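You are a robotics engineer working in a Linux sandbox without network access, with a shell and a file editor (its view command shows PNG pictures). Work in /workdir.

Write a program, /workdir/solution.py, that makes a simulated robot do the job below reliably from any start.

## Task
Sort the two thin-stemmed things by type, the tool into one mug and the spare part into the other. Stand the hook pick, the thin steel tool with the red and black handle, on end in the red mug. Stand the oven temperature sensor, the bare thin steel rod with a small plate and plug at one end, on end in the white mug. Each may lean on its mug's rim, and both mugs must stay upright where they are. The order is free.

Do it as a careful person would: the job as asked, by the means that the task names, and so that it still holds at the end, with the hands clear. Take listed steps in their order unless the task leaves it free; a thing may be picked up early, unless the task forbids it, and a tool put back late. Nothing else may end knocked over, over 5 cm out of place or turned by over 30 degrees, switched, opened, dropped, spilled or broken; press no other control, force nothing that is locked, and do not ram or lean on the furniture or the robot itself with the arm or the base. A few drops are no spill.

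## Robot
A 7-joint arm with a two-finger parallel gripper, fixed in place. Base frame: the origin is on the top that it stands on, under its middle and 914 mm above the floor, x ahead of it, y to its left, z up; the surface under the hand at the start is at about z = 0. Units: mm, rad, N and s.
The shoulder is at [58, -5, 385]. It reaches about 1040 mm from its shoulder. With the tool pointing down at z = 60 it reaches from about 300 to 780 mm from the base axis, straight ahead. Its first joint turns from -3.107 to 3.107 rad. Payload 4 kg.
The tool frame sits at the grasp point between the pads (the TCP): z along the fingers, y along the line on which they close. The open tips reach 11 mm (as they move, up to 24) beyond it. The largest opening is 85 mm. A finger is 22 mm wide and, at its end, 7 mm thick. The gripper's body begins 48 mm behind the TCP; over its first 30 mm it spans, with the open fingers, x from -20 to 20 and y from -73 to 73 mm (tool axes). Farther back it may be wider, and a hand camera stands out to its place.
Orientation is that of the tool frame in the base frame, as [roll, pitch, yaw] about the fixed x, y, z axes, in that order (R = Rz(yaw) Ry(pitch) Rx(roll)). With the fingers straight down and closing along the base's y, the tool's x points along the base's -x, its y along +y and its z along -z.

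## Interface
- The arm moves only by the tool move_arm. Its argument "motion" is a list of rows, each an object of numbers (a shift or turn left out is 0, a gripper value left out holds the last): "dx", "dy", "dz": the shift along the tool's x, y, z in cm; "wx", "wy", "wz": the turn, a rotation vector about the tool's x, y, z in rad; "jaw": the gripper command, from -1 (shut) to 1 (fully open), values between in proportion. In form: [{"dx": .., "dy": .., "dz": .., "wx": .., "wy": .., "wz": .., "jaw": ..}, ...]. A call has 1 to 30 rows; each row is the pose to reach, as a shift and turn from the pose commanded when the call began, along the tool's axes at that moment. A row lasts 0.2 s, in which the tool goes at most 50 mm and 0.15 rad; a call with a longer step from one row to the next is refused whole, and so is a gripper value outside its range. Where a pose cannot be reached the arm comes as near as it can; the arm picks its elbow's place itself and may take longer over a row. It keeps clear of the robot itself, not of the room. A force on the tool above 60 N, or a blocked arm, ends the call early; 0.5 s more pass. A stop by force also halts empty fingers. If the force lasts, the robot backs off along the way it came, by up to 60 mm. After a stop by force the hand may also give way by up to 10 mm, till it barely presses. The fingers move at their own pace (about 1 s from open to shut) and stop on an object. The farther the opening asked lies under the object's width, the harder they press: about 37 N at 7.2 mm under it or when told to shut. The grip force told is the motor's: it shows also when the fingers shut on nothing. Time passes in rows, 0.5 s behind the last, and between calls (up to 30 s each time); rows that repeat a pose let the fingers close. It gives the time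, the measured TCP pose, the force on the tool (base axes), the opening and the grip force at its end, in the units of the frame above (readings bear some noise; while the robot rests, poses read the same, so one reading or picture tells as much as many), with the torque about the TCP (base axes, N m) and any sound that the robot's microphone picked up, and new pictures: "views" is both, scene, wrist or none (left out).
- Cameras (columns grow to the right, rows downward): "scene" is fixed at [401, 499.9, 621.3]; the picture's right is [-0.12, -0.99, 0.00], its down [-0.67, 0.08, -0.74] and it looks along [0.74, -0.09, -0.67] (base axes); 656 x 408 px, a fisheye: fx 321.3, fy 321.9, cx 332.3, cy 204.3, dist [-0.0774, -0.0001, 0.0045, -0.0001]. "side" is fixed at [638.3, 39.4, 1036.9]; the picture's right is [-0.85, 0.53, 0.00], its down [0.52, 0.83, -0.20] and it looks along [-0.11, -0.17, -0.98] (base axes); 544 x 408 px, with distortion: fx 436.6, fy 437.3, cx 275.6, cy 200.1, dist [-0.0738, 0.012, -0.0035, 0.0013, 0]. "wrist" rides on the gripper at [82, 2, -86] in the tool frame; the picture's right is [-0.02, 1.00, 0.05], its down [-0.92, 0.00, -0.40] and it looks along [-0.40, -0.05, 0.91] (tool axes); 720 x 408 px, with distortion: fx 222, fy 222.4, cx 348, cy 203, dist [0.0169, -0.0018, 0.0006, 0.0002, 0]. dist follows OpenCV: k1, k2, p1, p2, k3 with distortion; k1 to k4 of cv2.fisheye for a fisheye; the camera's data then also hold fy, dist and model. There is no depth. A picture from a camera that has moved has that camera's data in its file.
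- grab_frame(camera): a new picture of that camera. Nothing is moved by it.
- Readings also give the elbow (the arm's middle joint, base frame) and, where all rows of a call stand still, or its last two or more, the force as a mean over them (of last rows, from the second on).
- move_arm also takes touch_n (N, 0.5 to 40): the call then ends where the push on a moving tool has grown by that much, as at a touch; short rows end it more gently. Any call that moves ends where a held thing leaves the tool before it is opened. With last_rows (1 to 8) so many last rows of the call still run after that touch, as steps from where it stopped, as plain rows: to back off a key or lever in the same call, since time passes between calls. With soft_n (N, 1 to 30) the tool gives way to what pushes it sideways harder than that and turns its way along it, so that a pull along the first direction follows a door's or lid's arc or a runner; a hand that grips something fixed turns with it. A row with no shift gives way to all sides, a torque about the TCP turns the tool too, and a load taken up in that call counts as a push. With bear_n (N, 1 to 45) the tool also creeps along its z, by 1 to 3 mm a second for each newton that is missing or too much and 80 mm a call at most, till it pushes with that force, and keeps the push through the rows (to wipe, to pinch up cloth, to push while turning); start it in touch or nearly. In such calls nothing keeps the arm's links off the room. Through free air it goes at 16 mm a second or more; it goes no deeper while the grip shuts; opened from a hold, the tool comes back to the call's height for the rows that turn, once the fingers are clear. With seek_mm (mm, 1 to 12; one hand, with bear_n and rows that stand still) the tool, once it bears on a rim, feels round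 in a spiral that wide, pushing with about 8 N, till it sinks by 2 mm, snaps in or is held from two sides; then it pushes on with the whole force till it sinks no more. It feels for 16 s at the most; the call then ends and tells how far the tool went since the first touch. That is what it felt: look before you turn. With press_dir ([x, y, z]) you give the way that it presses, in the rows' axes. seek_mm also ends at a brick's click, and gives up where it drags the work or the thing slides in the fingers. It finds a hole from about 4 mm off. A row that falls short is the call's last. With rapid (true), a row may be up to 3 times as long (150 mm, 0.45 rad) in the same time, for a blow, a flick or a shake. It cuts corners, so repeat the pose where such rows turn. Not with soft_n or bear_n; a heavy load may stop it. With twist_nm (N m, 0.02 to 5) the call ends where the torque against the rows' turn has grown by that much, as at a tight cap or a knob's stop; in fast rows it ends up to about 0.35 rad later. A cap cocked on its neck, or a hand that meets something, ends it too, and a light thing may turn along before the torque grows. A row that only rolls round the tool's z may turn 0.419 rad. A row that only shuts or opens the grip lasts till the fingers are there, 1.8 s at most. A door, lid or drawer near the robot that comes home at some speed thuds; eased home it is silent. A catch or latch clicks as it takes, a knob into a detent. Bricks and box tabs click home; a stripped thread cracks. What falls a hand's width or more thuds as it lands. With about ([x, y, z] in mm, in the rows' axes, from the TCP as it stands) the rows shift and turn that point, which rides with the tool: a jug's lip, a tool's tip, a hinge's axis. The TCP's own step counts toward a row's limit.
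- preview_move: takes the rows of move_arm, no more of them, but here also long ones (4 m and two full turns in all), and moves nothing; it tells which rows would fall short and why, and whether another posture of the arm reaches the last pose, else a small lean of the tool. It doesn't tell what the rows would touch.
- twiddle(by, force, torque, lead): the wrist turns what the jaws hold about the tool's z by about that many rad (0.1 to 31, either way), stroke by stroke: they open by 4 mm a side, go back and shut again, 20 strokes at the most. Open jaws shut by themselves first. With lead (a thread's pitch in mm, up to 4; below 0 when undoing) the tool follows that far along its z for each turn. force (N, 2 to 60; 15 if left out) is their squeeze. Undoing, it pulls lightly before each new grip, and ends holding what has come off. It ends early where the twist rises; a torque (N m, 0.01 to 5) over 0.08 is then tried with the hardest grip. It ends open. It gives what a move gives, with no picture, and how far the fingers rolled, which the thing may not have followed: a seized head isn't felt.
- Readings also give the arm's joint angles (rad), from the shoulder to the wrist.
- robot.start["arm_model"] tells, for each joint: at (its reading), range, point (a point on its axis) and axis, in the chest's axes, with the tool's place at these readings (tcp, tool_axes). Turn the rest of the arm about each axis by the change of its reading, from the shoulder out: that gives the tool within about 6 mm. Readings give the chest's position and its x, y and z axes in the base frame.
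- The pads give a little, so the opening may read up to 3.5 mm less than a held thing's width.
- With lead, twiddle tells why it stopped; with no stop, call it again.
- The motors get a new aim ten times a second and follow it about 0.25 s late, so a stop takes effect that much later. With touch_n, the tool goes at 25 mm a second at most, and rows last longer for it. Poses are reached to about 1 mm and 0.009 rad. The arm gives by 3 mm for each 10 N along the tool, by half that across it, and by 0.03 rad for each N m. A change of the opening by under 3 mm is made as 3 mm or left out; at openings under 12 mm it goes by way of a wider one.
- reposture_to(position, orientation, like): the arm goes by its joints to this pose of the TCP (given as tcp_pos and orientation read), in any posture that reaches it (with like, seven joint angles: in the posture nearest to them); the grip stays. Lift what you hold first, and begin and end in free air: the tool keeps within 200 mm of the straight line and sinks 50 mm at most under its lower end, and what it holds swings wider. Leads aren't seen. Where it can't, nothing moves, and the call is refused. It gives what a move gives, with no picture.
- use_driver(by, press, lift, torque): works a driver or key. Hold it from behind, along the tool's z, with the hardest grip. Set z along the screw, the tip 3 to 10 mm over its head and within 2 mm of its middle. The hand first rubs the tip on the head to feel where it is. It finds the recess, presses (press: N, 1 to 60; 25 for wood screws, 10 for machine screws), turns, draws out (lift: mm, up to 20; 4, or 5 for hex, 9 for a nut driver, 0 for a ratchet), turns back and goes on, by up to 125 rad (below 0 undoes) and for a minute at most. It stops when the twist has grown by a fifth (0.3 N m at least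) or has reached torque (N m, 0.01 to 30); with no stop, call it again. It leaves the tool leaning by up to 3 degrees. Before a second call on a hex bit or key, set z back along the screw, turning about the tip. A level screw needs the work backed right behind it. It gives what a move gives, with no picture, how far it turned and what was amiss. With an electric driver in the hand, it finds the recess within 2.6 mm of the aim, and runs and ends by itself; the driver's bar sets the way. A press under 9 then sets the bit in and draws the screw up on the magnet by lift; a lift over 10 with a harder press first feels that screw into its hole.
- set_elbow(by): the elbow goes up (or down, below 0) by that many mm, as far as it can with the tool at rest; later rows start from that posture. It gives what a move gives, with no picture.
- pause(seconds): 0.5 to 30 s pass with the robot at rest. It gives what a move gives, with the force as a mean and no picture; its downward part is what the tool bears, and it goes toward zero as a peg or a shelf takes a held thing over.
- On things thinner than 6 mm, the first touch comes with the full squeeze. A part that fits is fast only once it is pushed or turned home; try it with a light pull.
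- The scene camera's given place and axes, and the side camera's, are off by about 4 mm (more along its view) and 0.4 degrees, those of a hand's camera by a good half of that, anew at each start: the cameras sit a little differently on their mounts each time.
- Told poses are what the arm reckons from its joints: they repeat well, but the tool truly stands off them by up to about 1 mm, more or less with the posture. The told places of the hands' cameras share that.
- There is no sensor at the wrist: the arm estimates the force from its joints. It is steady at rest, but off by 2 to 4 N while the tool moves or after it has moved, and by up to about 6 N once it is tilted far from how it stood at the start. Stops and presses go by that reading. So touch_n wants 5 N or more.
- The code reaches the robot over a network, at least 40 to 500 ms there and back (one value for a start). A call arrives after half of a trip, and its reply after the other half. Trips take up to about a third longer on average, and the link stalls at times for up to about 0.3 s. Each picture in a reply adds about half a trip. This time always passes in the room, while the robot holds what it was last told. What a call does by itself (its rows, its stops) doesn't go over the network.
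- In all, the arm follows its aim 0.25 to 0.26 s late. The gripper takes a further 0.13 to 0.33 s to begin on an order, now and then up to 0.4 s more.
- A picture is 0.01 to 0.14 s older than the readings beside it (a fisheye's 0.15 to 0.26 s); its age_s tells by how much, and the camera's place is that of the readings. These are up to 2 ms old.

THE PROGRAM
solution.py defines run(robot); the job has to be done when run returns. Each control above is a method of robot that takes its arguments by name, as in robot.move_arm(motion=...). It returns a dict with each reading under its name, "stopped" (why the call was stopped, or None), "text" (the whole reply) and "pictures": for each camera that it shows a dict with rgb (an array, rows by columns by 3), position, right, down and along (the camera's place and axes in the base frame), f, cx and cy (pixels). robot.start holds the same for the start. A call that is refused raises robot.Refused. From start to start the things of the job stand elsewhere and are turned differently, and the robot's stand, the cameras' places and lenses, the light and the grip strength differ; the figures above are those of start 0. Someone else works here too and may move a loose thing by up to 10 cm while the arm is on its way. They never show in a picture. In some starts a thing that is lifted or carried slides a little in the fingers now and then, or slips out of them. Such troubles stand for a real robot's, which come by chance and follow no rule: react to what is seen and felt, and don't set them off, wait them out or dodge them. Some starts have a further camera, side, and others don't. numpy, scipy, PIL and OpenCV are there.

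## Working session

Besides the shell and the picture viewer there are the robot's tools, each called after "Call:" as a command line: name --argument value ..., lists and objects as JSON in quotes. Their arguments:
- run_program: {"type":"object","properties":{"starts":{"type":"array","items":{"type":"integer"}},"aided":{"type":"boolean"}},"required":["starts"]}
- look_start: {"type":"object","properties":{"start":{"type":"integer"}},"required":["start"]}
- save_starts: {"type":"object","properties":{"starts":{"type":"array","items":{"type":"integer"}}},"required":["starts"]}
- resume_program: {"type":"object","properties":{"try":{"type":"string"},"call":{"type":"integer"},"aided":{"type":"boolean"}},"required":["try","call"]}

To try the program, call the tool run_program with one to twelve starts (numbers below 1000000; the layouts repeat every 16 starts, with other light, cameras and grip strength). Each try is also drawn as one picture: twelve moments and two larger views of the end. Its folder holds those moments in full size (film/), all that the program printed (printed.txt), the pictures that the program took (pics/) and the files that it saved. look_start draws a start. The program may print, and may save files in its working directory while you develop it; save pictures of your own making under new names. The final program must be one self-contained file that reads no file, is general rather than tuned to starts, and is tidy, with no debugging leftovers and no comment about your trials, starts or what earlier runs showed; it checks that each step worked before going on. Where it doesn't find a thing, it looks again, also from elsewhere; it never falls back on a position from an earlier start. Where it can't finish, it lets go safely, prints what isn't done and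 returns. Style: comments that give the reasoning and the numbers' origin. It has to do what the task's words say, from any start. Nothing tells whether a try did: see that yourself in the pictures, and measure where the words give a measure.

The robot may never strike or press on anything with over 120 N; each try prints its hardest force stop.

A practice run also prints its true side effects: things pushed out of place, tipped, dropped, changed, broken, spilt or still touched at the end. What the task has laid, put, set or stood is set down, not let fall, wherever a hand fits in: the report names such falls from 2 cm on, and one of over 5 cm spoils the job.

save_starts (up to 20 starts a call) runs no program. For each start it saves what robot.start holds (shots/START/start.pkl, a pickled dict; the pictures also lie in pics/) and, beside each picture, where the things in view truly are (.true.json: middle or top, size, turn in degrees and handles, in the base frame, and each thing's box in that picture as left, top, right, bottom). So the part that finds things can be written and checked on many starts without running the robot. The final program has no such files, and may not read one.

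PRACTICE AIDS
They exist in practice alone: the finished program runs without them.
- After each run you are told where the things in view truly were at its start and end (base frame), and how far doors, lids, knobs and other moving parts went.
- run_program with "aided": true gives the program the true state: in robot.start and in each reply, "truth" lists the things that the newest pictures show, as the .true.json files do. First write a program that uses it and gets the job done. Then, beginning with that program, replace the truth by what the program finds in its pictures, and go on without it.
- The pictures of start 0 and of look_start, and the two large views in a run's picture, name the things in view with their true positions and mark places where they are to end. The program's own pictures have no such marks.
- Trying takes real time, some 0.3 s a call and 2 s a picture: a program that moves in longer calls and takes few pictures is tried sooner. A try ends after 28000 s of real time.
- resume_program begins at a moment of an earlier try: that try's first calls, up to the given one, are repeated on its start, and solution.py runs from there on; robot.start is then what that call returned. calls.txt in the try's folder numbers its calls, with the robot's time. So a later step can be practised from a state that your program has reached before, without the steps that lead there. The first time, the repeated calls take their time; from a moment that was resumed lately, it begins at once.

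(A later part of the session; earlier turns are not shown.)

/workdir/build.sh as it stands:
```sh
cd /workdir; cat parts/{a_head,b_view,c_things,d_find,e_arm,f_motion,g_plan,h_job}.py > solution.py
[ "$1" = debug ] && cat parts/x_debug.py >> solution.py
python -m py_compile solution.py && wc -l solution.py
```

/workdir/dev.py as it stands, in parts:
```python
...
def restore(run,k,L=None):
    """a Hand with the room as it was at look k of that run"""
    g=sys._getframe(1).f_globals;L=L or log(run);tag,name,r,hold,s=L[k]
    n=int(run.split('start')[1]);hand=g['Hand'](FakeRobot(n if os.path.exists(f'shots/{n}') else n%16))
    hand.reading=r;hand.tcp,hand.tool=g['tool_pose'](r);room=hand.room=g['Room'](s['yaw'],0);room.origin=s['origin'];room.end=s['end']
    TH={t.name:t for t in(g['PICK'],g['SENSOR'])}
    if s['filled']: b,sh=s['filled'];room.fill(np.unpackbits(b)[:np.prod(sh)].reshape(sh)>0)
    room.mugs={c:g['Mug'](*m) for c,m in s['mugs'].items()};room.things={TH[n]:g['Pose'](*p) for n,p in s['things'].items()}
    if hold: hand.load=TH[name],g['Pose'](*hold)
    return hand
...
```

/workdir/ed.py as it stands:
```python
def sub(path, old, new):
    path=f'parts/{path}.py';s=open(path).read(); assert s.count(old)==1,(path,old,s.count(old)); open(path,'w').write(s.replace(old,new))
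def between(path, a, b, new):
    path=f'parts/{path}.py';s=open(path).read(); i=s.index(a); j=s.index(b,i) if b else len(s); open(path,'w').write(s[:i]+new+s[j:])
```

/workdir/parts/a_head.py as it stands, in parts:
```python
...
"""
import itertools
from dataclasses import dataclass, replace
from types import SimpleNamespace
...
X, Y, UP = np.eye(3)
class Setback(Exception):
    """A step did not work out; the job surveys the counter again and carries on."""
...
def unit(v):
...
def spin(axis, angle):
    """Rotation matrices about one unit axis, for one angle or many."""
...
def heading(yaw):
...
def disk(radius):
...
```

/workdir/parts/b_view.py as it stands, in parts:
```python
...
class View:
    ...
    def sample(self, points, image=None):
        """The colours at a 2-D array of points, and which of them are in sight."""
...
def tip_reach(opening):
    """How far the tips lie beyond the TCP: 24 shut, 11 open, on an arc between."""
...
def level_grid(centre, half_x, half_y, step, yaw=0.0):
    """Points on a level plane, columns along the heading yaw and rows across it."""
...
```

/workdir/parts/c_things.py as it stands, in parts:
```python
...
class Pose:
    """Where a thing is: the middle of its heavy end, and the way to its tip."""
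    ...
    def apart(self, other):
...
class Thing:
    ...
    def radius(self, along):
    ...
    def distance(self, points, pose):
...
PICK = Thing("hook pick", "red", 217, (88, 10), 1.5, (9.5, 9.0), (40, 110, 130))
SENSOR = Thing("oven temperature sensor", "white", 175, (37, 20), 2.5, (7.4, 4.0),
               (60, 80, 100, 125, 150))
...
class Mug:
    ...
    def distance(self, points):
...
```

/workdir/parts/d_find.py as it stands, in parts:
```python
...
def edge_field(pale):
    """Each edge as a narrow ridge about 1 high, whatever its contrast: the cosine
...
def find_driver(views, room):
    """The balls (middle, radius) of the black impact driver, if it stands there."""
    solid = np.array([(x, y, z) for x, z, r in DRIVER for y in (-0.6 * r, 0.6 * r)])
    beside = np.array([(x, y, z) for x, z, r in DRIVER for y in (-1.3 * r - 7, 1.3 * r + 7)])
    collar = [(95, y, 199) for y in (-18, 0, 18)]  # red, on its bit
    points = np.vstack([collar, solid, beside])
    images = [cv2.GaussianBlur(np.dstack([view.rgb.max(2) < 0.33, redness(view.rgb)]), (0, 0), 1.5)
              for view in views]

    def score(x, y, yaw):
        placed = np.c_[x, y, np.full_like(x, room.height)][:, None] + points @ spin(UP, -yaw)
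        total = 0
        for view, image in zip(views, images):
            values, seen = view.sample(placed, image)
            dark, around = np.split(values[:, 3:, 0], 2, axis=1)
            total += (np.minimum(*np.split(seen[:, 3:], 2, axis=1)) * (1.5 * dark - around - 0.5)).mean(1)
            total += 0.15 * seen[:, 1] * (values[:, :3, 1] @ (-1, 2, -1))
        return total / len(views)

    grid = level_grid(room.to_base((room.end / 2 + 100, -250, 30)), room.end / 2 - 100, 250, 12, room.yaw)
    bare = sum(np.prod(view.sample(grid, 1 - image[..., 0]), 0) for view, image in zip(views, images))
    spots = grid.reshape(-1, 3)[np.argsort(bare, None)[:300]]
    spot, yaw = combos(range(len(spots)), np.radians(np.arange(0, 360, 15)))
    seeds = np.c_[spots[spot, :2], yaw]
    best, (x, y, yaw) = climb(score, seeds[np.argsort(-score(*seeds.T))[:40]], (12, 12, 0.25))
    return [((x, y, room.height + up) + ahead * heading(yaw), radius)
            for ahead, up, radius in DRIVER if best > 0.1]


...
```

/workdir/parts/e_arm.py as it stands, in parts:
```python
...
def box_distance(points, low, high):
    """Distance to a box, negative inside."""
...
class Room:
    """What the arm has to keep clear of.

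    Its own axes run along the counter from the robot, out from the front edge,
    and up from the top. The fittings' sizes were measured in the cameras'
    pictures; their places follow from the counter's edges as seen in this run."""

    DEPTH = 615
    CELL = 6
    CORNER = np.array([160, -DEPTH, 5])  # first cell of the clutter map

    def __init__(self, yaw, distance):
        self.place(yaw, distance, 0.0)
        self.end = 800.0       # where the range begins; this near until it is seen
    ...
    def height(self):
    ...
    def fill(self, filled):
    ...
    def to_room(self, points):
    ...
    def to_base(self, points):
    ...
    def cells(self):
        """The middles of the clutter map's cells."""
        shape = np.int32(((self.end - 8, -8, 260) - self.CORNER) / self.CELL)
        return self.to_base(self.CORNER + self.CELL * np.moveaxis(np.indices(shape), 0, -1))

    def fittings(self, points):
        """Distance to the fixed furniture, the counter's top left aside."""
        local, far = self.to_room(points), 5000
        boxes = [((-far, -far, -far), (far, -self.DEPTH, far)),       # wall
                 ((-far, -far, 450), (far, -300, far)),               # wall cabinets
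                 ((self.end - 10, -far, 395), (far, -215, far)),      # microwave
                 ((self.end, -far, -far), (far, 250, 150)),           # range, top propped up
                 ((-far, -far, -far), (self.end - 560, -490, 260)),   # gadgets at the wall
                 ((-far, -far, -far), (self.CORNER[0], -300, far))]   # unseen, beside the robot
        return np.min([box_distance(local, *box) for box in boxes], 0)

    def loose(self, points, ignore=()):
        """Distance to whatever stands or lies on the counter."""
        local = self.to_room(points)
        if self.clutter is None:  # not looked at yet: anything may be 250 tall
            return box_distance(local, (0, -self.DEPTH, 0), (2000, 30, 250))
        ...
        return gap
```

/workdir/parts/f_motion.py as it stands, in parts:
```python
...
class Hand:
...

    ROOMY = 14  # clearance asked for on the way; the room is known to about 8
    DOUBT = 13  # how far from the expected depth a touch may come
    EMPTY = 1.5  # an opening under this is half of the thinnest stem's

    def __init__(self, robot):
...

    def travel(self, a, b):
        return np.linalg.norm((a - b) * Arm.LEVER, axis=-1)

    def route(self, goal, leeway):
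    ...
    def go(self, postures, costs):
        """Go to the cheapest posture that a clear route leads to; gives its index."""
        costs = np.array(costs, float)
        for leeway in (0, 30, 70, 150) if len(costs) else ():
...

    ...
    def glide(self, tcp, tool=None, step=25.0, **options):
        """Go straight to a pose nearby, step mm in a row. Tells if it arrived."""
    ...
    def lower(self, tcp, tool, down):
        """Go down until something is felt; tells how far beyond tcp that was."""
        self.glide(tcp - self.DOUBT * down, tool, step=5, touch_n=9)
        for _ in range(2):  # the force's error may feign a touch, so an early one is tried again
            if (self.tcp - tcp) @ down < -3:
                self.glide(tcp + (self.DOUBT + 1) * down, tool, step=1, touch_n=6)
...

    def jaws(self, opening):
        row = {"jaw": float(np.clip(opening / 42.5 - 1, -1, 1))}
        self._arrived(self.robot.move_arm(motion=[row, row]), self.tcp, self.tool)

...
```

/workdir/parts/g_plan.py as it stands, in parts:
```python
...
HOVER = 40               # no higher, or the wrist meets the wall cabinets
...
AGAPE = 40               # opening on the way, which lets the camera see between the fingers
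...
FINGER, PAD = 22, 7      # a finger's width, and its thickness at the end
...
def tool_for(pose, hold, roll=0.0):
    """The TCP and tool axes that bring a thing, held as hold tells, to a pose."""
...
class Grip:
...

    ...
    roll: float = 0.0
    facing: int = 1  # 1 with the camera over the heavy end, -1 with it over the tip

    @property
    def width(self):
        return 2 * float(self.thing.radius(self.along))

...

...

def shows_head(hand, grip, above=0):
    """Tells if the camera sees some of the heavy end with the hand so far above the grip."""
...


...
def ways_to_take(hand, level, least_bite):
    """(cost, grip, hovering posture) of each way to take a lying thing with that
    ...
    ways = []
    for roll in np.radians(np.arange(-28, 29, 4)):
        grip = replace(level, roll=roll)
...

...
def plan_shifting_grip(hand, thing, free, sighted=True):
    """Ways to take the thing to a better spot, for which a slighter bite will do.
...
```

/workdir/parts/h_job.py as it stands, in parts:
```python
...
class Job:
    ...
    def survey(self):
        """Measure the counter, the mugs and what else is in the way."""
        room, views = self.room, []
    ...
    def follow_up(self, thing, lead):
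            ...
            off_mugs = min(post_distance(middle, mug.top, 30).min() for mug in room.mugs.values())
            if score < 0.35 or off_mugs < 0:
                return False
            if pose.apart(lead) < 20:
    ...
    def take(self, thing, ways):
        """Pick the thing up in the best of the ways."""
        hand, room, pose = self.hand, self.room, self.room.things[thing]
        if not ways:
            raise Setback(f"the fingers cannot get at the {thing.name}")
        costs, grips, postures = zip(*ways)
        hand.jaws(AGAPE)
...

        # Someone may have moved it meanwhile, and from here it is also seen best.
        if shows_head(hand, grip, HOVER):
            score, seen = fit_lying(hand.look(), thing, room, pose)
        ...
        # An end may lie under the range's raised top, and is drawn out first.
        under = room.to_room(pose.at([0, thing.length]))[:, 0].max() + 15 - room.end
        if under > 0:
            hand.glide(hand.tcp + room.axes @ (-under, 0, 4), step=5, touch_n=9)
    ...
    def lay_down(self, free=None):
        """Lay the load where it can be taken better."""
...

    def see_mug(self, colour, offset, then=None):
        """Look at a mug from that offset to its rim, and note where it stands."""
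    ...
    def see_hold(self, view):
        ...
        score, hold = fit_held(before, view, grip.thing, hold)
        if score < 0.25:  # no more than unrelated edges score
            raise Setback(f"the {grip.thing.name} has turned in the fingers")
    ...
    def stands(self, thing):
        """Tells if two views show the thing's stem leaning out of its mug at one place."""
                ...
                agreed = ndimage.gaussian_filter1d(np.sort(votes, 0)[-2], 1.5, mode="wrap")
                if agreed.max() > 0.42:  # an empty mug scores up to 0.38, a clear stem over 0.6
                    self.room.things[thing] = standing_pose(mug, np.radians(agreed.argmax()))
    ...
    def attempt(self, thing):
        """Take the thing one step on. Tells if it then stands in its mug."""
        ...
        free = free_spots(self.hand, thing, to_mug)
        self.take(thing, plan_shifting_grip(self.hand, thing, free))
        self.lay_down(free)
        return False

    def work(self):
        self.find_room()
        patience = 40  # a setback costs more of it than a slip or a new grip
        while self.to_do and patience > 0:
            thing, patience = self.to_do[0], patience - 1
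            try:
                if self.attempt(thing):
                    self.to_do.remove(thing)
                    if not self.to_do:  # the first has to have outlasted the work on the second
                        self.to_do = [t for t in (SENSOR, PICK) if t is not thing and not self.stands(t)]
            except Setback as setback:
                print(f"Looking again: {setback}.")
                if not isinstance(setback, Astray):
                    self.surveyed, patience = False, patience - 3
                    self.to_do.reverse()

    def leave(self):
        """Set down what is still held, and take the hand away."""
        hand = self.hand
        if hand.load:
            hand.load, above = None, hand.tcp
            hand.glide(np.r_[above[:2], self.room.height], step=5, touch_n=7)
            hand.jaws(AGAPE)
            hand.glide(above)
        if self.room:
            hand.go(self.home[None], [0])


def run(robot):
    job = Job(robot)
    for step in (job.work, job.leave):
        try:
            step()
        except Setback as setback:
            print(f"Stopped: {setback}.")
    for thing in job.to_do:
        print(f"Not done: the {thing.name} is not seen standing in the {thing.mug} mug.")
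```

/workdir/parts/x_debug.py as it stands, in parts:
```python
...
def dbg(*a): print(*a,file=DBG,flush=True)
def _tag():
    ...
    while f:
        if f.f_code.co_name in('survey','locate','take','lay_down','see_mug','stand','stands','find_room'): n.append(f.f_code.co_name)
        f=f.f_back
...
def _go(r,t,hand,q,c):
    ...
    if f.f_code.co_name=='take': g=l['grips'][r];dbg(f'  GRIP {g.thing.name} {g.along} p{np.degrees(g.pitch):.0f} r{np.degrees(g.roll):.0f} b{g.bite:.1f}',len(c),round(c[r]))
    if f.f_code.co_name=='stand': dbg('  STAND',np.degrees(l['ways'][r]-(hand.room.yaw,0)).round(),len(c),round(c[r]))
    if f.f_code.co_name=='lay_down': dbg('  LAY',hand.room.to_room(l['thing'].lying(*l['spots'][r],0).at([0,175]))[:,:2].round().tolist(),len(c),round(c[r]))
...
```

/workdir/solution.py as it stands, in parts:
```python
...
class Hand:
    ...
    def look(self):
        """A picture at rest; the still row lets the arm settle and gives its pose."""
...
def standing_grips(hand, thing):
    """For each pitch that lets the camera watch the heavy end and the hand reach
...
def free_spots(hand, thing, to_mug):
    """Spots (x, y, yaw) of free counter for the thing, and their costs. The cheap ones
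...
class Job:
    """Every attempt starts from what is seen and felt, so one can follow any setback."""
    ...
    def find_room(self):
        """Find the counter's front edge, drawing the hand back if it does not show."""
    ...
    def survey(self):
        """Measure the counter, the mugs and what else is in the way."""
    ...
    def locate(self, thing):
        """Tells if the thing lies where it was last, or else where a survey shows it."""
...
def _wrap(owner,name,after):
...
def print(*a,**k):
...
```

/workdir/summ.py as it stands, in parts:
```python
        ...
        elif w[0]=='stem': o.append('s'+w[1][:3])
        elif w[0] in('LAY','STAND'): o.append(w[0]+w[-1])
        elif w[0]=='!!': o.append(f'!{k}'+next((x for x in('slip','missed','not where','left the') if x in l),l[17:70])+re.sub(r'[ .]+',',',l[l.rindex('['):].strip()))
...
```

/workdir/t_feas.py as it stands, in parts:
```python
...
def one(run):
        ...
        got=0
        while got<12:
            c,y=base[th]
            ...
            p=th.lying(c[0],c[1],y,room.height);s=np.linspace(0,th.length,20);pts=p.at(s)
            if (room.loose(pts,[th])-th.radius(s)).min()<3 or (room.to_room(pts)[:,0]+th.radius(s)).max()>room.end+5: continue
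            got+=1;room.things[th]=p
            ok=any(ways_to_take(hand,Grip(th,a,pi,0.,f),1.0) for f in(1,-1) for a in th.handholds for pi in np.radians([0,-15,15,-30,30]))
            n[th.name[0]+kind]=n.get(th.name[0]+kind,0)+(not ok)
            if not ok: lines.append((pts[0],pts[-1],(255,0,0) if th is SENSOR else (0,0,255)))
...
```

```bash
cd /workdir && export OMP_NUM_THREADS=1 OPENBLAS_NUM_THREADS=1 && cat > e5.py <<'EOF'
from ed import *
between('e_arm','        local, far = self.to_room(points), 5000','    def loose','''        local, far = self.to_room(points), 5000
        boxes = [((-far, -far, -far), (far, -self.DEPTH, far)),       # wall
                 ((-far, -far, 450), (far, -300, far)),               # wall cabinets
                 ((self.end - 10, -far, 395), (far, -215, far)),      # microwave
                 ((self.end, -120, -far), (far, 250, 150)),           # range's open front
                 ((-far, -far, -far), (self.end - 560, -490, 260)),   # gadgets at the wall
                 ((-far, -far, -far), (self.CORNER[0], -300, far))]   # unseen, beside the robot
        # The range's top is propped up at the front, by 1 in 6, and juts over the counter.
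        hinged = (local - (self.end - self.JUT, -self.DEPTH, 6)) @ spin(X, 1 / 6)
        range_top = box_distance(hinged, (0, 0, -far), (far, 560, 0))
        return np.min([range_top] + [box_distance(local, *box) for box in boxes], 0)

''')
sub('e_arm','''    DEPTH = 615
''','''    DEPTH = 615
    JUT = 22
''')
sub('e_arm','((self.end - 8, -8, 260) - self.CORNER)','((self.end - self.JUT - 8, -8, 260) - self.CORNER)')
sub('h_job','''[:, 0].max() + 15 - room.end
''','''[:, 0].max() + 10 - (room.end - room.JUT)
''')
EOF
python e5.py; python - <<'EOF'
s=open('dev.py').read()
s=s.replace("room.fill(np.unpackbits(b)[:np.prod(sh)].reshape(sh)>0)","room.fill((np.unpackbits(b)[:np.prod(sh)].reshape(sh)>0)[:len(room.cells())])")
open('dev.py','w').write(s)
s=open('t_feas.py').read()
s=s.replace("(room.to_room(pts)[:,0]+th.radius(s)).max()>room.end+5","(room.to_room(pts)[:,0]+th.radius(s))[:10].max()>room.end-22")
s=s.replace("while got<12:","while got<(40 if th is SENSOR and kind=='move' else 0):")
open('t_feas.py','w').write(s)
EOF
time python t_feas.py 009 010
```

```text
('009_start15', {'omove': 4})
('009_start5', {'omove': 5})
('009_start9', {'omove': 1})
('010_start16', {'omove': 3})
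('010_start19', {'omove': 1})
('010_start28', {'omove': 2})
real	1m27.479s
user	2m41.560s
sys	0m0.999s
```

View /workdir/v/a.png

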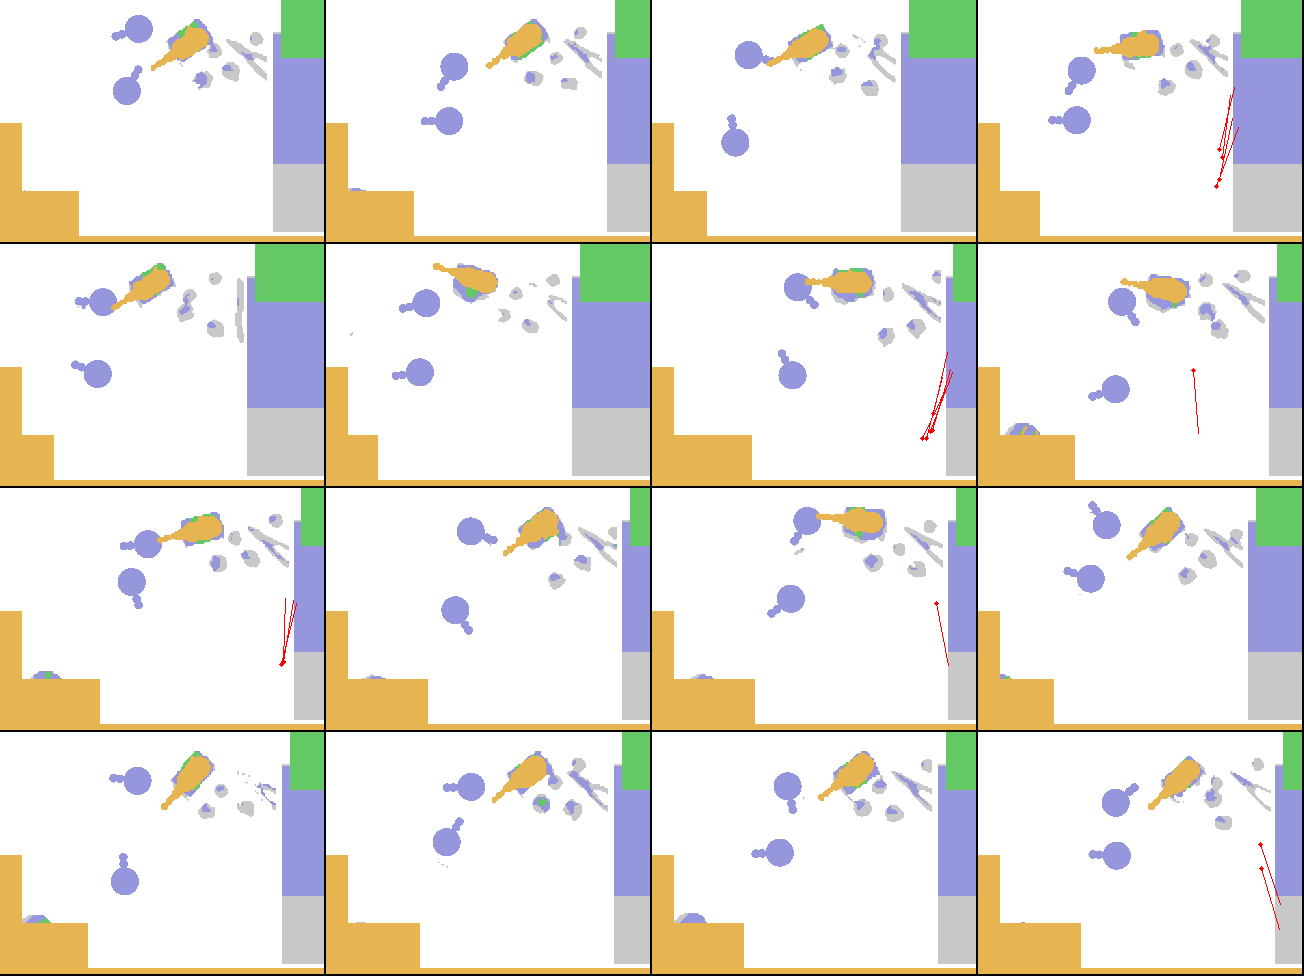

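```bash
cd /workdir && export OMP_NUM_THREADS=1 OPENBLAS_NUM_THREADS=1 && cat > e6.py <<'EOF'
from ed import *
sub('g_plan','''def shows_head(''','''class Press(Grip):
    """No grip, but the shut fingers' lower edge set on top of the heavy end."""
    ROLLS = np.radians(np.arange(-50, 51, 10))
    opening = 0

    @property
    def hold(self):
        edge = (self.along, np.sign(self.roll) * PAD, tip_reach(0))
        return Pose(edge + self.thing.rests[0] * spin(X, self.roll)[2], -X)

    def down(self, pose):
        return -UP


def shows_head(''')
sub('g_plan','''-1 with it over the tip

''','''-1 with it over the tip

    ROLLS = np.radians(np.arange(-28, 29, 4))

''')
sub('g_plan','for roll in np.radians(np.arange(-28, 29, 4)):','for roll in level.ROLLS:')
EOF
python e6.py; grep -n "def ways_to_take" -A14 parts/g_plan.py
```

```text
154:def ways_to_take(hand, level, least_bite):
155-    """(cost, grip, hovering posture) of each way to take a lying thing with that
156-    grip, rolled as may be."""
157-    ways = []
158-    for roll in level.ROLLS:
159-        grip = replace(level, roll=roll)
160-        if grip.bite > least_bite:
161-            q, _, cost = reach_lying(hand, grip, hand.room.things[grip.thing])
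162-            cost += 0.3 * hand.travel(q, hand.posture) + 8000 / min(grip.bite, 6) + 1000 * abs(roll)
163-            ways += zip(cost, itertools.repeat(grip), q)
164-    return ways
165-
166-
167-def plan_standing_grip(hand, thing, to_mug):
168-    """Ways to take the thing straight to its mug, for which the whole stem has to
```

```bash
cd /workdir && export OMP_NUM_THREADS=1 OPENBLAS_NUM_THREADS=1 && cat > e7.py <<'EOF'
from ed import *
sub('g_plan','''    opening = 0
''','''    opening, bite = 0, np.inf
''')
sub('h_job','''    def see_mug(''','''    def draw_out(self, thing):
        """Slide a thing that lies too close to the range for a grip away from it."""
        hand, room, pose = self.hand, self.room, self.room.things[thing]
        ways = ways_to_take(hand, Press(thing, along=10, pitch=0.0), 0)
        if not ways or room.to_room(pose.foot)[0] < room.end - 120:
            raise Setback(f"the fingers cannot get at the {thing.name}")
        costs, presses, postures = zip(*ways)
        hand.jaws(0)
        press = presses[hand.go(np.array(postures), costs)]
        if abs(hand.lower(*tool_for(pose, press.hold, press.roll), -UP)) < hand.DOUBT:
            hand.glide(hand.tcp - 40 * heading(room.yaw), step=4, touch_n=20)
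        hand.glide(hand.tcp + HOVER * UP)

    def see_mug(''')
sub('h_job','''        if not ways:
            raise Setback(f"the fingers cannot get at the {thing.name}")
        costs, grips''','''        costs, grips''')
sub('h_job','''        self.take(thing, plan_shifting_grip(self.hand, thing, free))
        self.lay_down(free)
''','''        if ways := plan_shifting_grip(self.hand, thing, free):
            self.take(thing, ways)
            self.lay_down(free)
        else:
            self.draw_out(thing)
''')
sub('x_debug',"'stands','find_room')","'stands','find_room','draw_out')")
sub('x_debug',"    if f.f_code.co_name=='stand':","    if f.f_code.co_name=='draw_out': dbg('  DRAW',np.degrees(l['presses'][r].roll),len(c),round(c[r]))\n    if f.f_code.co_name=='stand':")
EOF
python e7.py; sed -i "s/('LAY','STAND')/('LAY','STAND','DRAW')/" summ.py; sed -i 's/^            n\[th.name\[0\]+kind\]/            if not ok: w=ways_to_take(hand,Press(th,10,0.),0);print(run,len(w),w and (lambda b:(round(b[0]),round(np.degrees(b[1].roll))))(min(w,key=lambda x:x[0])))\n&/' t_feas.py; time python t_feas.py 009_start15 009_start5 010_start16 010_start19 010_start28
```

```text
009_start15 14 (2425, 20)
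009_start15 6 (2622, 40)
009_start15 8 (2720, 30)
009_start15 7 (2347, 40)
010_start16 4 (2862, 40)
010_start16 5 (2932, 40)
010_start16 9 (2597, 30)
009_start5 5 (2503, 40)
009_start5 7 (2257, 40)
009_start5 5 (2698, 40)
009_start5 9 (2601, 30)
009_start5 4 (2261, 40)
010_start19 11 (2704, -30)
010_start28 3 (2777, -40)
010_start28 10 (2807, -50)
('009_start15', {'omove': 4})
('009_start5', {'omove': 5})
('010_start16', {'omove': 3})
('010_start19', {'omove': 1})
('010_start28', {'omove': 2})
real	0m44.185s
user	1m16.802s
sys	0m0.429s
```

```bash
cd /workdir && bash build.sh debug && cat >> solution.py <<'EOF'
def _work(self):
    self.find_room();self.survey();self.locate(SENSOR)
    Press.ROLLS=np.radians([-40,40])
    for _ in range(2):
        try: self.draw_out(SENSOR)
        except Setback as e: print(e)
        self.hand.look();self.locate(SENSOR);Press.ROLLS=np.radians([-20,20])
    free=free_spots(self.hand,SENSOR,standing_grips(self.hand,SENSOR))
    ways=[w for w in plan_shifting_grip(self.hand,SENSOR,free,False) if w[1].facing<0]
    self.take(SENSOR,ways);self.lay_down(free);self.locate(SENSOR)
Job.work=_work
_wrap(Hand,'glide',lambda r,t,h,*a:dbg('  glide',r,h.room.to_room(h.tcp),h.reading['ft_force']))
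EOF
```

```text
1584 solution.py
```

Call:
run_program --starts '[16,27]' --aided true

```text
start 16: the program ran to its end; ended at 183 s after 58 calls; force stops 0; side effects: none; picture: runs/011_start16/film.png
truly, at the start (base frame, mm): hook pick middle [660.0, -227.0, 10.0], turned -84.0 degrees; mug middle [489.0, 14.0, 47.0], turned -177.0 degrees; oven temperature sensor middle [861.0, -187.0, 6.0], turned -93.0 degrees; mug middle [466.0, -107.0, 47.0], turned -72.0 degrees; driver chuck middle [573.0, 32.0, 198.0], turned to -0.0 degrees (shut 0.0, open 360.0); driver trigger middle [635.0, 48.0, 155.0], slid to -0.0 (shut 0.0, open 7.0); direction switch middle [654.0, 56.0, 174.0], slid to -4.0 (shut -4.0, open 4.0); impact driver middle [654.0, 52.0, 140.0], turned -166.0 degrees; battery pack middle [659.0, 54.0, 20.0], turned -166.0 degrees; range knob middle [705.0, -40.0, 14.0], turned -137.0 degrees; corkscrew button middle [218.0, -392.0, 221.0], slid to -0.0 (shut 0.0, open 2.0); knob bezel middle [753.0, 26.0, 4.0], turned -131.0 degrees
truly, at the end (base frame, mm): hook pick middle [660.0, -227.0, 10.0], turned -84.0 degrees; mug middle [489.0, 14.0, 47.0], turned -177.0 degrees; oven temperature sensor middle [790.0, -265.0, 6.0], turned -72.0 degrees; mug middle [466.0, -107.0, 47.0], turned -72.0 degrees; driver chuck middle [573.0, 32.0, 198.0], turned to -0.0 degrees (shut 0.0, open 360.0); driver trigger middle [635.0, 48.0, 155.0], slid to -0.0 (shut 0.0, open 7.0); direction switch middle [654.0, 56.0, 174.0], slid to -4.0 (shut -4.0, open 4.0); impact driver middle [654.0, 52.0, 140.0], turned -166.0 degrees; battery pack middle [659.0, 54.0, 20.0], turned -166.0 degrees; range knob middle [705.0, -40.0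, 14.0], turned -137.0 degrees; corkscrew button middle [218.0, -392.0, 221.0], slid to -0.0 (shut 0.0, open 2.0); knob bezel middle [753.0, 26.0, 4.0], turned -131.0 degrees
truly, parts that move: driver chuck turns from 0 (shut) to 360 (open) degrees: -0 at the start, -0 to -0 on the way, -0 at the end; driver trigger slides from 0 (shut) to 7 (open) mm: -0 at the start, -0 to -0 on the way, -0 at the end; direction switch slides from -4 (shut) to 4 (open) mm: -4 at the start, -4 to -4 on the way, -4 at the end; corkscrew button slides from 0 (shut) to 2 (open) mm: -0 at the start, -0 to -0 on the way, -0 at the end; pliers handle turns from 0 (shut) to 32 (open) degrees: -0 at the start, -0 to -0 on the way, -0 at the end; battery pack release button turns from 0 (shut) to 14 (open) degrees: -0 at the start, -0 to -0 on the way, -0 at the end; microwave start key slides from 0 (shut) to 2 (open) mm: -0 at the start, -0 to -0 on the way, -0 at the end; microwave nine key slides from 0 (shut) to 2 (open) mm: -0 at the start, -0 to -0 on the way, -0 at the end
the fingers cannot get at the oven temperature sensor
Not done: the oven temperature sensor is not seen standing in the white mug.
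Not done: the hook pick is not seen standing in the red mug.

start 27: the program ran to its end; ended at 178 s after 61 calls; force stops 0; side effects: none; picture: runs/011_start27/film.png
truly, at the start (base frame, mm): hook pick middle [656.0, -128.0, 4.0], turned -57.0 degrees; mug middle [475.0, 64.0, 41.0], turned -70.0 degrees; oven temperature sensor middle [807.0, -199.0, 0.0], turned 79.0 degrees; mug middle [448.0, -105.0, 41.0], turned -174.0 degrees; driver chuck middle [589.0, 80.0, 192.0], turned to -0.0 degrees (shut 0.0, open 360.0); direction switch middle [650.0, 140.0, 168.0], slid to -4.0 (shut -4.0, open 4.0); impact driver middle [652.0, 136.0, 134.0], turned -138.0 degrees; battery pack middle [655.0, 139.0, 14.0], turned -138.0 degrees; knob bezel middle [722.0, 105.0, -2.0], turned -137.0 degrees; range knob middle [684.0, 43.0, 9.0], turned -131.0 degrees
truly, at the end (base frame, mm): hook pick middle [656.0, -128.0, 4.0], turned -57.0 degrees; mug middle [475.0, 64.0, 41.0], turned -70.0 degrees; oven temperature sensor middle [569.0, -246.0, 0.0], turned -3.0 degrees; mug middle [448.0, -105.0, 41.0], turned -174.0 degrees; driver chuck middle [589.0, 80.0, 192.0], turned to -0.0 degrees (shut 0.0, open 360.0); direction switch middle [650.0, 140.0, 168.0], slid to -4.0 (shut -4.0, open 4.0); driver trigger middle [637.0, 123.0, 149.0], slid to -0.0 (shut 0.0, open 7.0); impact driver middle [652.0, 136.0, 134.0], turned -138.0 degrees; battery pack middle [655.0, 139.0, 14.0], turned -138.0 degrees; knob bezel middle [722.0, 105.0, -2.0], turned -137.0 degrees; range knob middle [684.0, 43.0, 9.0], turned -131.0 degrees
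truly, parts that move: driver chuck turns from 0 (shut) to 360 (open) degrees: -0 at the start, -0 to -0 on the way, -0 at the end; direction switch slides from -4 (shut) to 4 (open) mm: -4 at the start, -4 to -4 on the way, -4 at the end; driver trigger slides from 0 (shut) to 7 (open) mm: -0 at the start, -0 to -0 on the way, -0 at the end; battery pack release button turns from 0 (shut) to 14 (open) degrees: -0 at the start, -0 to -0 on the way, -0 at the end; microwave start key slides from 0 (shut) to 2 (open) mm: -0 at the start, -0 to -0 on the way, -0 at the end; microwave nine key slides from 0 (shut) to 2 (open) mm: -0 at the start, -0 to -0 on the way, -0 at the end; microwave zero key slides from 0 (shut) to 2 (open) mm: -0 at the start, -0 to -0 on the way, -0 at the end; microwave six key slides from 0 (shut) to 2 (open) mm: -0 at the start, -0 to -0 on the way, -0 at the end
the fingers cannot get at the oven temperature sensor
Not done: the oven temperature sensor is not seen standing in the white mug.
Not done: the hook pick is not seen standing in the red mug.
```

```bash
cd /workdir && bash build.sh debug; for n in 16 27; do sed -n '/^\[4\]/,$p' runs/011_start$n/debug.txt; done
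```

```text
1584 solution.py
[4] locate 43.8 real 52 eye [ 823. -232.  271.] w 85.1
  fit oven 1.07 [ 861. -184.    5.] -93 [([861.0, -187.0, 6.0], -93.0, 1)]
  DRAW 40.0 4 2409
  glide True [ 849.5 -385.2   50.5] [0.1, 1.7, 3.0]
  glide False [ 849.1 -385.3   31.7] [1.6, -0.4, 3.5]
  depth 5.8 [1.6, -0.4, 3.5]
  glide True [ 809.1 -385.3   31.7] [0.7, -0.1, 4.1]
  glide True [ 809.1 -385.3   71.7] [-0.1, 0.7, 0.4]
[5]  75.6 real 89 eye [ 749. -464.  134.] w 0.0
[6] locate 81.6 real 95 eye [ 819. -253.  251.] w 0.0
  fit oven 0.90 [ 830. -182.    5.] -95 [([829.0, -186.0, 6.0], -95.0, 1)]
[7] locate 85.8 real 101 eye [ 788. -247.  249.] w 0.0
  fit oven 0.96 [ 829. -182.    5.] -95 [([829.0, -186.0, 6.0], -95.0, 1)]
!! the fingers cannot get at the oven temperature sensor [ 766. -244.  133.]
[8]  87.5 real 103 eye [ 787. -247.  249.] w 0.0
[9] locate 92.0 real 109 eye [ 795. -234.  262.] w 0.0
  fit oven 1.03 [ 828. -183.    5.] -95 [([829.0, -186.0, 6.0], -95.0, 1)]
  GRIP oven temperature sensor 80 p-15 r12 b3.5 208 4694
  glide True [ 822.2 -307.4   40.4] [-0.2, -0.1, 2.1]
  glide False [ 824.6 -308.5   28.4] [0.9, 0.9, 2.4]
  depth -0.8 [0.9, 0.9, 2.4]
  glide False [ 825.1 -307.8   27.4] [0.3, 1.3, 0.8]
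[10] take 140.4 real 178 eye [ 824. -205.   84.] w 6.1
  height -1.0 end 936 [0.0, 0.0]
  glide True [ 816.8 -306.3   67. ] [0.8, 1.2, 1.5]
  LAY [[819.0, -470.0], [763.0, -304.0]] 1200 1633
  glide True [ 784.2 -390.1   40.4] [0.4, 1.7, 1.6]
  glide False [ 787.7 -389.4   27.7] [-0.5, 0.2, 2.4]
  depth 0.2 [-0.5, 0.2, 2.4]
  glide True [ 778.8 -391.4   66.8] [0.3, 1.5, 1.7]
[11] locate 164.3 real 208 eye [ 741. -311.  230.] w 23.9
  fit oven 0.94 [ 788. -260.    5.] -72 [([790.0, -265.0, 6.0], -72.0, 1)]
!! Not done: the oven temperature sensor is not seen standing in the white mug. [ 491. -216.  342.]
!! Not done: the hook pick is not seen standing in the red mug. [ 491. -216.  342.]
[4] locate 41.0 real 48 eye [ 777. -317.  236.] w 85.0
  fit oven 0.78 [ 805. -199.    1.] 78 [([807.0, -199.0, 0.0], 79.0, 1)]
  DRAW -40.0 6 2301
  glide True [ 795.8 -344.    50.5] [0.9, -1.3, -0.2]
  glide False [ 796.3 -343.9   31.6] [2.7, -0.8, 0.5]
  depth 5.9 [2.7, -0.8, 0.5]
  glide True [ 756.3 -343.9   31.6] [3.1, 0.3, -0.1]
  glide True [ 756.3 -343.9   71.6] [1.5, 0.6, -0.6]
[5]  63.3 real 75 eye [ 724. -251.  137.] w 0.0
[6] locate 72.2 real 86 eye [ 731. -353.  253.] w 0.0
  fit oven 0.96 [ 774. -204.    1.] 81 [([776.0, -204.0, 0.0], 82.0, 1)]
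[7] locate 75.7 real 91 eye [ 725. -336.  263.] w 0.0
  fit oven 1.00 [ 775. -204.    1.] 81 [([776.0, -204.0, 0.0], 82.0, 1)]
!! the fingers cannot get at the oven temperature sensor [ 702. -372.  153.]
[8]  77.1 real 93 eye [ 725. -336.  263.] w 0.0
[9] locate 80.2 real 97 eye [ 703. -344.  228.] w 0.0
  fit oven 0.95 [ 775. -204.    1.] 82 [([776.0, -204.0, 0.0], 82.0, 1)]
  GRIP oven temperature sensor 100 p30 r-4 b4.7 233 5309
  glide True [ 749.2 -423.6   40.2] [1.2, -0.8, 2.0]
  glide False [ 749.9 -423.3   26.1] [1.1, -0.7, 1.5]
  depth 1.1 [1.1, -0.7, 1.5]
  glide False [ 750.3 -423.3   25.9] [0.1, -1.2, 1.3]
[10] take 127.8 real 164 eye [ 740. -449.  141.] w 5.5
  height -6.3 end 914 [-6.0, -6.0]
  glide True [ 747.4 -423.4   67.1] [0.2, 0.1, -1.1]
  no route 0
  no route 30
  go took 5s
  LAY [[629.0, -458.0], [456.0, -431.0]] 1318 4431
  glide True [ 541.9 -442.1   40.2] [-0.1, -1.0, 2.6]
  glide False [ 542.3 -443.    27.3] [0.7, -1.3, 4.9]
  depth -0.1 [0.7, -1.3, 4.9]
  glide True [ 541.7 -440.2   67.1] [0.1, -1.8, 1.7]
[11] locate 155.4 real 205 eye [ 529. -316.  265.] w 24.2
  fit oven 0.69 [ 568. -244.   -1.] -3 [([569.0, -246.0, 0.0], -3.0, 1)]
!! Not done: the oven temperature sensor is not seen standing in the white mug. [507.  49. 337.]
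!! Not done: the hook pick is not seen standing in the red mug. [507.  49. 337.]
```

```bash
cd /workdir && cat > e8.py <<'EOF'
from ed import *
sub('h_job','if abs(hand.lower(*tool_for(pose, press.hold, press.roll), -UP)) < hand.DOUBT:','if hand.lower(*tool_for(pose, press.hold, press.roll), -UP) > -hand.DOUBT:')
EOF
python e8.py; bash build.sh; awk 'length>100{print FILENAME":"FNR": "$0}' parts/{a_head,b_view,c_things,d_find,e_arm,f_motion,g_plan,h_job}.py; python -m pyflakes solution.py 2>&1 | head; python --version
```

```text
1519 solution.py
parts/d_find.py:146:         support = [sum(score for score, other in fits if other.apart(pose) < 30) for _, pose in fits]
parts/d_find.py:207:     edges = edge_field(cv2.GaussianBlur(pale, (0, 0), 0.8)) * cv2.erode(np.uint8(seen), disk(2))[..., None]
parts/d_find.py:259:     smooth = cv2.morphologyEx(np.uint8((slope < 0.05) & (rgb.max(2) > 0.27)), cv2.MORPH_OPEN, disk(1))
parts/d_find.py:280:             total += (np.minimum(*np.split(seen[:, 3:], 2, axis=1)) * (1.5 * dark - around - 0.5)).mean(1)
parts/d_find.py:284:     grid = level_grid(room.to_base((room.end / 2 + 100, -250, 30)), room.end / 2 - 100, 250, 12, room.yaw)
parts/d_find.py:285:     bare = sum(np.prod(view.sample(grid, 1 - image[..., 0]), 0) for view, image in zip(views, images))
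parts/e_arm.py:143:         self.fill(self.filled & ((thing.distance(under, pose) > 10) | (cells[..., 2] > self.height + 50)))
parts/f_motion.py:240:         along = unit(unit(points.mean(0) - eye - stray) + self.random.normal(0, askance, (count, 3)))
parts/h_job.py:119:         hold = Pose((pose.foot - view.tcp) @ view.tool * (1, 0, 1), unit(pose.axis @ view.tool * (1, 0, 1)))
parts/h_job.py:256:                         self.to_do = [t for t in (SENSOR, PICK) if t is not thing and not self.stands(t)]
python3.13: No module named pyflakes
Python 3.13.15
```

```bash
cd /workdir && cat > e9.py <<'EOF'
from ed import *
# --- long lines
sub('d_find','''        support = [sum(score for score, other in fits if other.apart(pose) < 30) for _, pose in fits]
''','''        support = [sum(score for score, other in fits if other.apart(pose) < 30)
                   for _, pose in fits]
''')
sub('d_find','''    edges = edge_field(cv2.GaussianBlur(pale, (0, 0), 0.8)) * cv2.erode(np.uint8(seen), disk(2))[..., None]
''','''    edges = edge_field(cv2.GaussianBlur(pale, (0, 0), 0.8))
    edges *= cv2.erode(np.uint8(seen), disk(2))[..., None]
''')
sub('d_find','''    smooth = cv2.morphologyEx(np.uint8((slope < 0.05) & (rgb.max(2) > 0.27)), cv2.MORPH_OPEN, disk(1))
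''','''    # Even a deep shadow changes by under 5 % a pixel and keeps a quarter of the light.
    smooth = np.uint8((slope < 0.05) & (rgb.max(2) > 0.27))
    smooth = cv2.morphologyEx(smooth, cv2.MORPH_OPEN, disk(1))
''')
sub('d_find','''            total += (np.minimum(*np.split(seen[:, 3:], 2, axis=1)) * (1.5 * dark - around - 0.5)).mean(1)
''','''            both_seen = np.minimum(*np.split(seen[:, 3:], 2, axis=1))
            total += (both_seen * (1.5 * dark - around - 0.5)).mean(1)
''')
between('d_find','    grid = level_grid(room.to_base((room.end / 2 + 100, -250, 30))','    spots = grid','''    # The search begins at the darkest spots at the battery's height.
    half = room.end / 2 - 100
    grid = level_grid(room.to_base((room.end - half, -250, 30)), half, 250, 12, room.yaw)
    bare = sum(np.prod(view.sample(grid, 1 - image[..., 0]), 0)
               for view, image in zip(views, images))
''')
sub('e_arm','''        self.fill(self.filled & ((thing.distance(under, pose) > 10) | (cells[..., 2] > self.height + 50)))
''','''        ridge = (thing.distance(under, pose) <= 10) & (cells[..., 2] <= self.height + 50)
        self.fill(self.filled & ~ridge)
''')
sub('f_motion','''        along = unit(unit(points.mean(0) - eye - stray) + self.random.normal(0, askance, (count, 3)))
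''','''        straight = unit(points.mean(0) - eye - stray)
        along = unit(straight + self.random.normal(0, askance, (count, 3)))
''')
sub('h_job','''        hold = Pose((pose.foot - view.tcp) @ view.tool * (1, 0, 1), unit(pose.axis @ view.tool * (1, 0, 1)))
''','''        centred = view.tool * (1, 0, 1)  # the pads have pushed it to the middle between them
        hold = Pose((pose.foot - view.tcp) @ centred, unit(pose.axis @ centred))
''')
between('h_job','    def work(self)',None,'''    def work(self):
        """Go on until both things stand, or until more attempts seem hopeless."""
        self.find_room()
        patience = 40  # a smooth job uses 3
        while self.to_do and patience > 0:
            thing, patience = self.to_do[0], patience - 1
            other = PICK if thing is SENSOR else SENSOR
            try:
                if self.attempt(thing):
                    self.to_do.remove(thing)
                    # The first thing has to have outlasted the work on the second.
                    if not self.to_do and not self.stands(other):
                        self.to_do.append(other)
            except Astray as setback:
                print(f"Looking again: {setback}.")
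            except Setback as setback:
                print(f"Starting over: {setback}.")
                self.surveyed, patience = False, patience - 3
                self.to_do.reverse()  # the other thing may be what is in the way

    def let_go(self):
        """Set what could not be laid down on whatever is under the hand."""
        hand, above = self.hand, self.hand.tcp
        hand.load = None
        hand.glide(np.r_[above[:2], self.room.height], step=5, touch_n=7)
        hand.jaws(AGAPE)
        hand.glide(above)

    def leave(self):
        """End with empty fingers, back where the arm began."""
        for put_down in (self.lay_down, self.let_go):
            if self.hand.load:
                with contextlib.suppress(Setback):
                    put_down()
        if self.room:
            self.hand.go(self.home[None], [0])


def run(robot):
    job = Job(robot)
    for step in (job.work, job.leave):
        try:
            step()
        except (Setback, robot.Refused) as reason:
            print(f"Stopped: {reason}.")
    for thing in job.to_do:
        print(f"Not done: the {thing.name} is not seen standing in the {thing.mug} mug.")
''')
sub('a_head','import itertools\n','import contextlib\nimport itertools\n')
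# --- reasons for numbers
sub('h_job','''            if score < 0.35 or off_mugs < 0:
''','''            if score < 0.35 or off_mugs < 0:  # half of what a fair match scores
''')
sub('h_job','''if agreed.max() > 0.42:  # an empty mug scores up to 0.38, a clear stem over 0.6''','''if agreed.max() > 0.42:  # a clear stem scores about 1, stray edges a third of that''')
sub('h_job','''if score < 0.25:  # no more than unrelated edges score''','''if score < 0.25:  # unrelated edges may correlate as much''')
sub('h_job','''        # Someone may have moved it meanwhile, and from here it is also seen best.
''','''        # Someone may have moved it meanwhile, and from here its place is measured best.
        # The hand's shadow dulls the match, so less is asked of it.
''')
sub('h_job','''        """Measure the counter, the mugs and what else is in the way."""''','''        """Measure the counter and the mugs, and find the things and what else is there."""''')
sub('f_motion','''    ROOMY = 14  # clearance asked for on the way; the room is known to about 8
    DOUBT = 13  # how far from the expected depth a touch may come
    EMPTY = 1.5  # an opening under this is half of the thinnest stem's
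''','''    ROOMY = 14   # clearance asked for on the way; the room is known to about 8
    DOUBT = 13   # how far from the depth that pictures give a touch may come
    EMPTY = 1.5  # the fingers hold nothing under this opening, half of the thinner stem
''')
sub('f_motion','''        """Go down until something is felt; tells how far beyond tcp that was."""''','''        """Go down until something is felt; tells how far beyond tcp that was.

        6 N lies just over the error of the force reading. At 1 mm a row, the
        arm's lag adds only about 4 N to that."""''')
sub('f_motion','''        """Go to the cheapest posture that a clear route leads to; gives its index."""''','''        """Go to the cheapest posture that a clear route leads to; gives its index.
        Each time that no route is found, a load may swing wider on the next."""''')
sub('f_motion','''    def travel(self, a, b):
''','''    def travel(self, a, b):
        """Roughly how far the hand goes between postures."""
''')
sub('f_motion','''    def jaws(self, opening):
''','''    def jaws(self, opening):
        """Drive the fingers to an opening; their command spans 0 to 85."""
''')
EOF
python e9.py; python - <<'EOF'
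for n in ['a_head','b_view','c_things','d_find','e_arm','f_motion','g_plan','h_job']:
    p=f'/workdir/parts/{n}.py';s=open(p).read().strip('\n')+('\n' if n=='h_job' else '\n\n\n');open(p,'w').write(s)
EOF
bash build.sh debug;awk 'length>100{print FILENAME":"FNR": "$0}' parts/{a_head,b_view,c_things,d_find,e_arm,f_motion,g_plan,h_job}.py; sed -n '/def take/,/def see_mug/p' parts/h_job.py
```

```text
1613 solution.py
    def take(self, thing, ways):
        """Pick the thing up in the best of the ways."""
        hand, room, pose = self.hand, self.room, self.room.things[thing]
        costs, grips, postures = zip(*ways)
        hand.jaws(AGAPE)
        grip = grips[hand.go(np.array(postures), costs)]

        # Someone may have moved it meanwhile, and from here its place is measured best.
        # The hand's shadow dulls the match, so less is asked of it.
        if shows_head(hand, grip, HOVER):
            score, seen = fit_lying(hand.look(), thing, room, pose)
            if score < 0.2 or seen.apart(pose) > 15:
                raise Astray(f"the {thing.name} is not where it was")
            pose = room.things[thing] = seen
        (tcp, tool), down = tool_for(pose, grip.hold, grip.roll), grip.down(pose)
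        hand.jaws(grip.opening)
        depth = hand.lower(tcp, tool, down)
        if abs(depth) < hand.DOUBT:
            if grip.roll:  # the lower finger rises as it closes, so it is set down again
                hand.jaws(grip.width + 5)
                hand.glide(hand.tcp + 9 * down, step=1, touch_n=6)
            hand.jaws(0)
        view = hand.look()
        # The touch tells the top's height better than the pictures did. After one good
        # grip a touch can only lower it, since a finger may come down on something.
        room.raise_by(min((view.tcp - tcp)[2], 0 if self.taken else hand.DOUBT))
        if not hand.EMPTY < hand.reading["width"] < grip.width + 4:
            hand.jaws(grip.opening)
            hand.glide(tcp - HOVER * down)
            raise Astray(f"the fingers missed the {thing.name}")

        pose = room.things.pop(thing)
        centred = view.tool * (1, 0, 1)  # the pads have pushed it to the middle between them
        hold = Pose((pose.foot - view.tcp) @ centred, unit(pose.axis @ centred))
        hand.load, self.taken = (thing, hold), (grip, view, hold)
        # An end may lie under the range's raised top, and is drawn out first.
        under = room.to_room(pose.at([0, thing.length]))[:, 0].max() + 10 - (room.end - room.JUT)
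        if under > 0:
            hand.glide(hand.tcp + room.axes @ (-under, 0, 4), step=5, touch_n=9)
        hand.glide(hand.tcp - HOVER * down, step=10)

    def lay_down(self, free=None):
        """Lay the load where it can be taken better."""
        hand, (thing, hold), grip = self.hand, self.hand.load, self.taken[0]
        free = free or free_spots(hand, thing, standing_grips(hand, thing))
        spots, postures, costs = plan_lay_down(hand, grip, hold, free, hand.posture)
        pose = thing.lying(*spots[hand.go(postures, costs)], self.room.height)
        (tcp, tool), down = tool_for(pose, hold, grip.roll), grip.down(pose)
        hand.lower(tcp, tool, down)
        hand.load, self.room.things[thing] = None, pose
        hand.jaws(grip.opening)
        hand.glide(tcp - HOVER * down)

    def draw_out(self, thing):
        """Slide a thing that lies too close to the range for a grip away from it."""
        hand, room, pose = self.hand, self.room, self.room.things[thing]
        ways = ways_to_take(hand, Press(thing, along=10, pitch=0.0), 0)
        if not ways or room.to_room(pose.foot)[0] < room.end - 120:
            raise Setback(f"the fingers cannot get at the {thing.name}")
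        costs, presses, postures = zip(*ways)
        hand.jaws(0)
        press = presses[hand.go(np.array(postures), costs)]
        if hand.lower(*tool_for(pose, press.hold, press.roll), -UP) > -hand.DOUBT:
            hand.glide(hand.tcp - 40 * heading(room.yaw), step=4, touch_n=20)
        hand.glide(hand.tcp + HOVER * UP)

    def see_mug(self, colour, offset, then=None):
```

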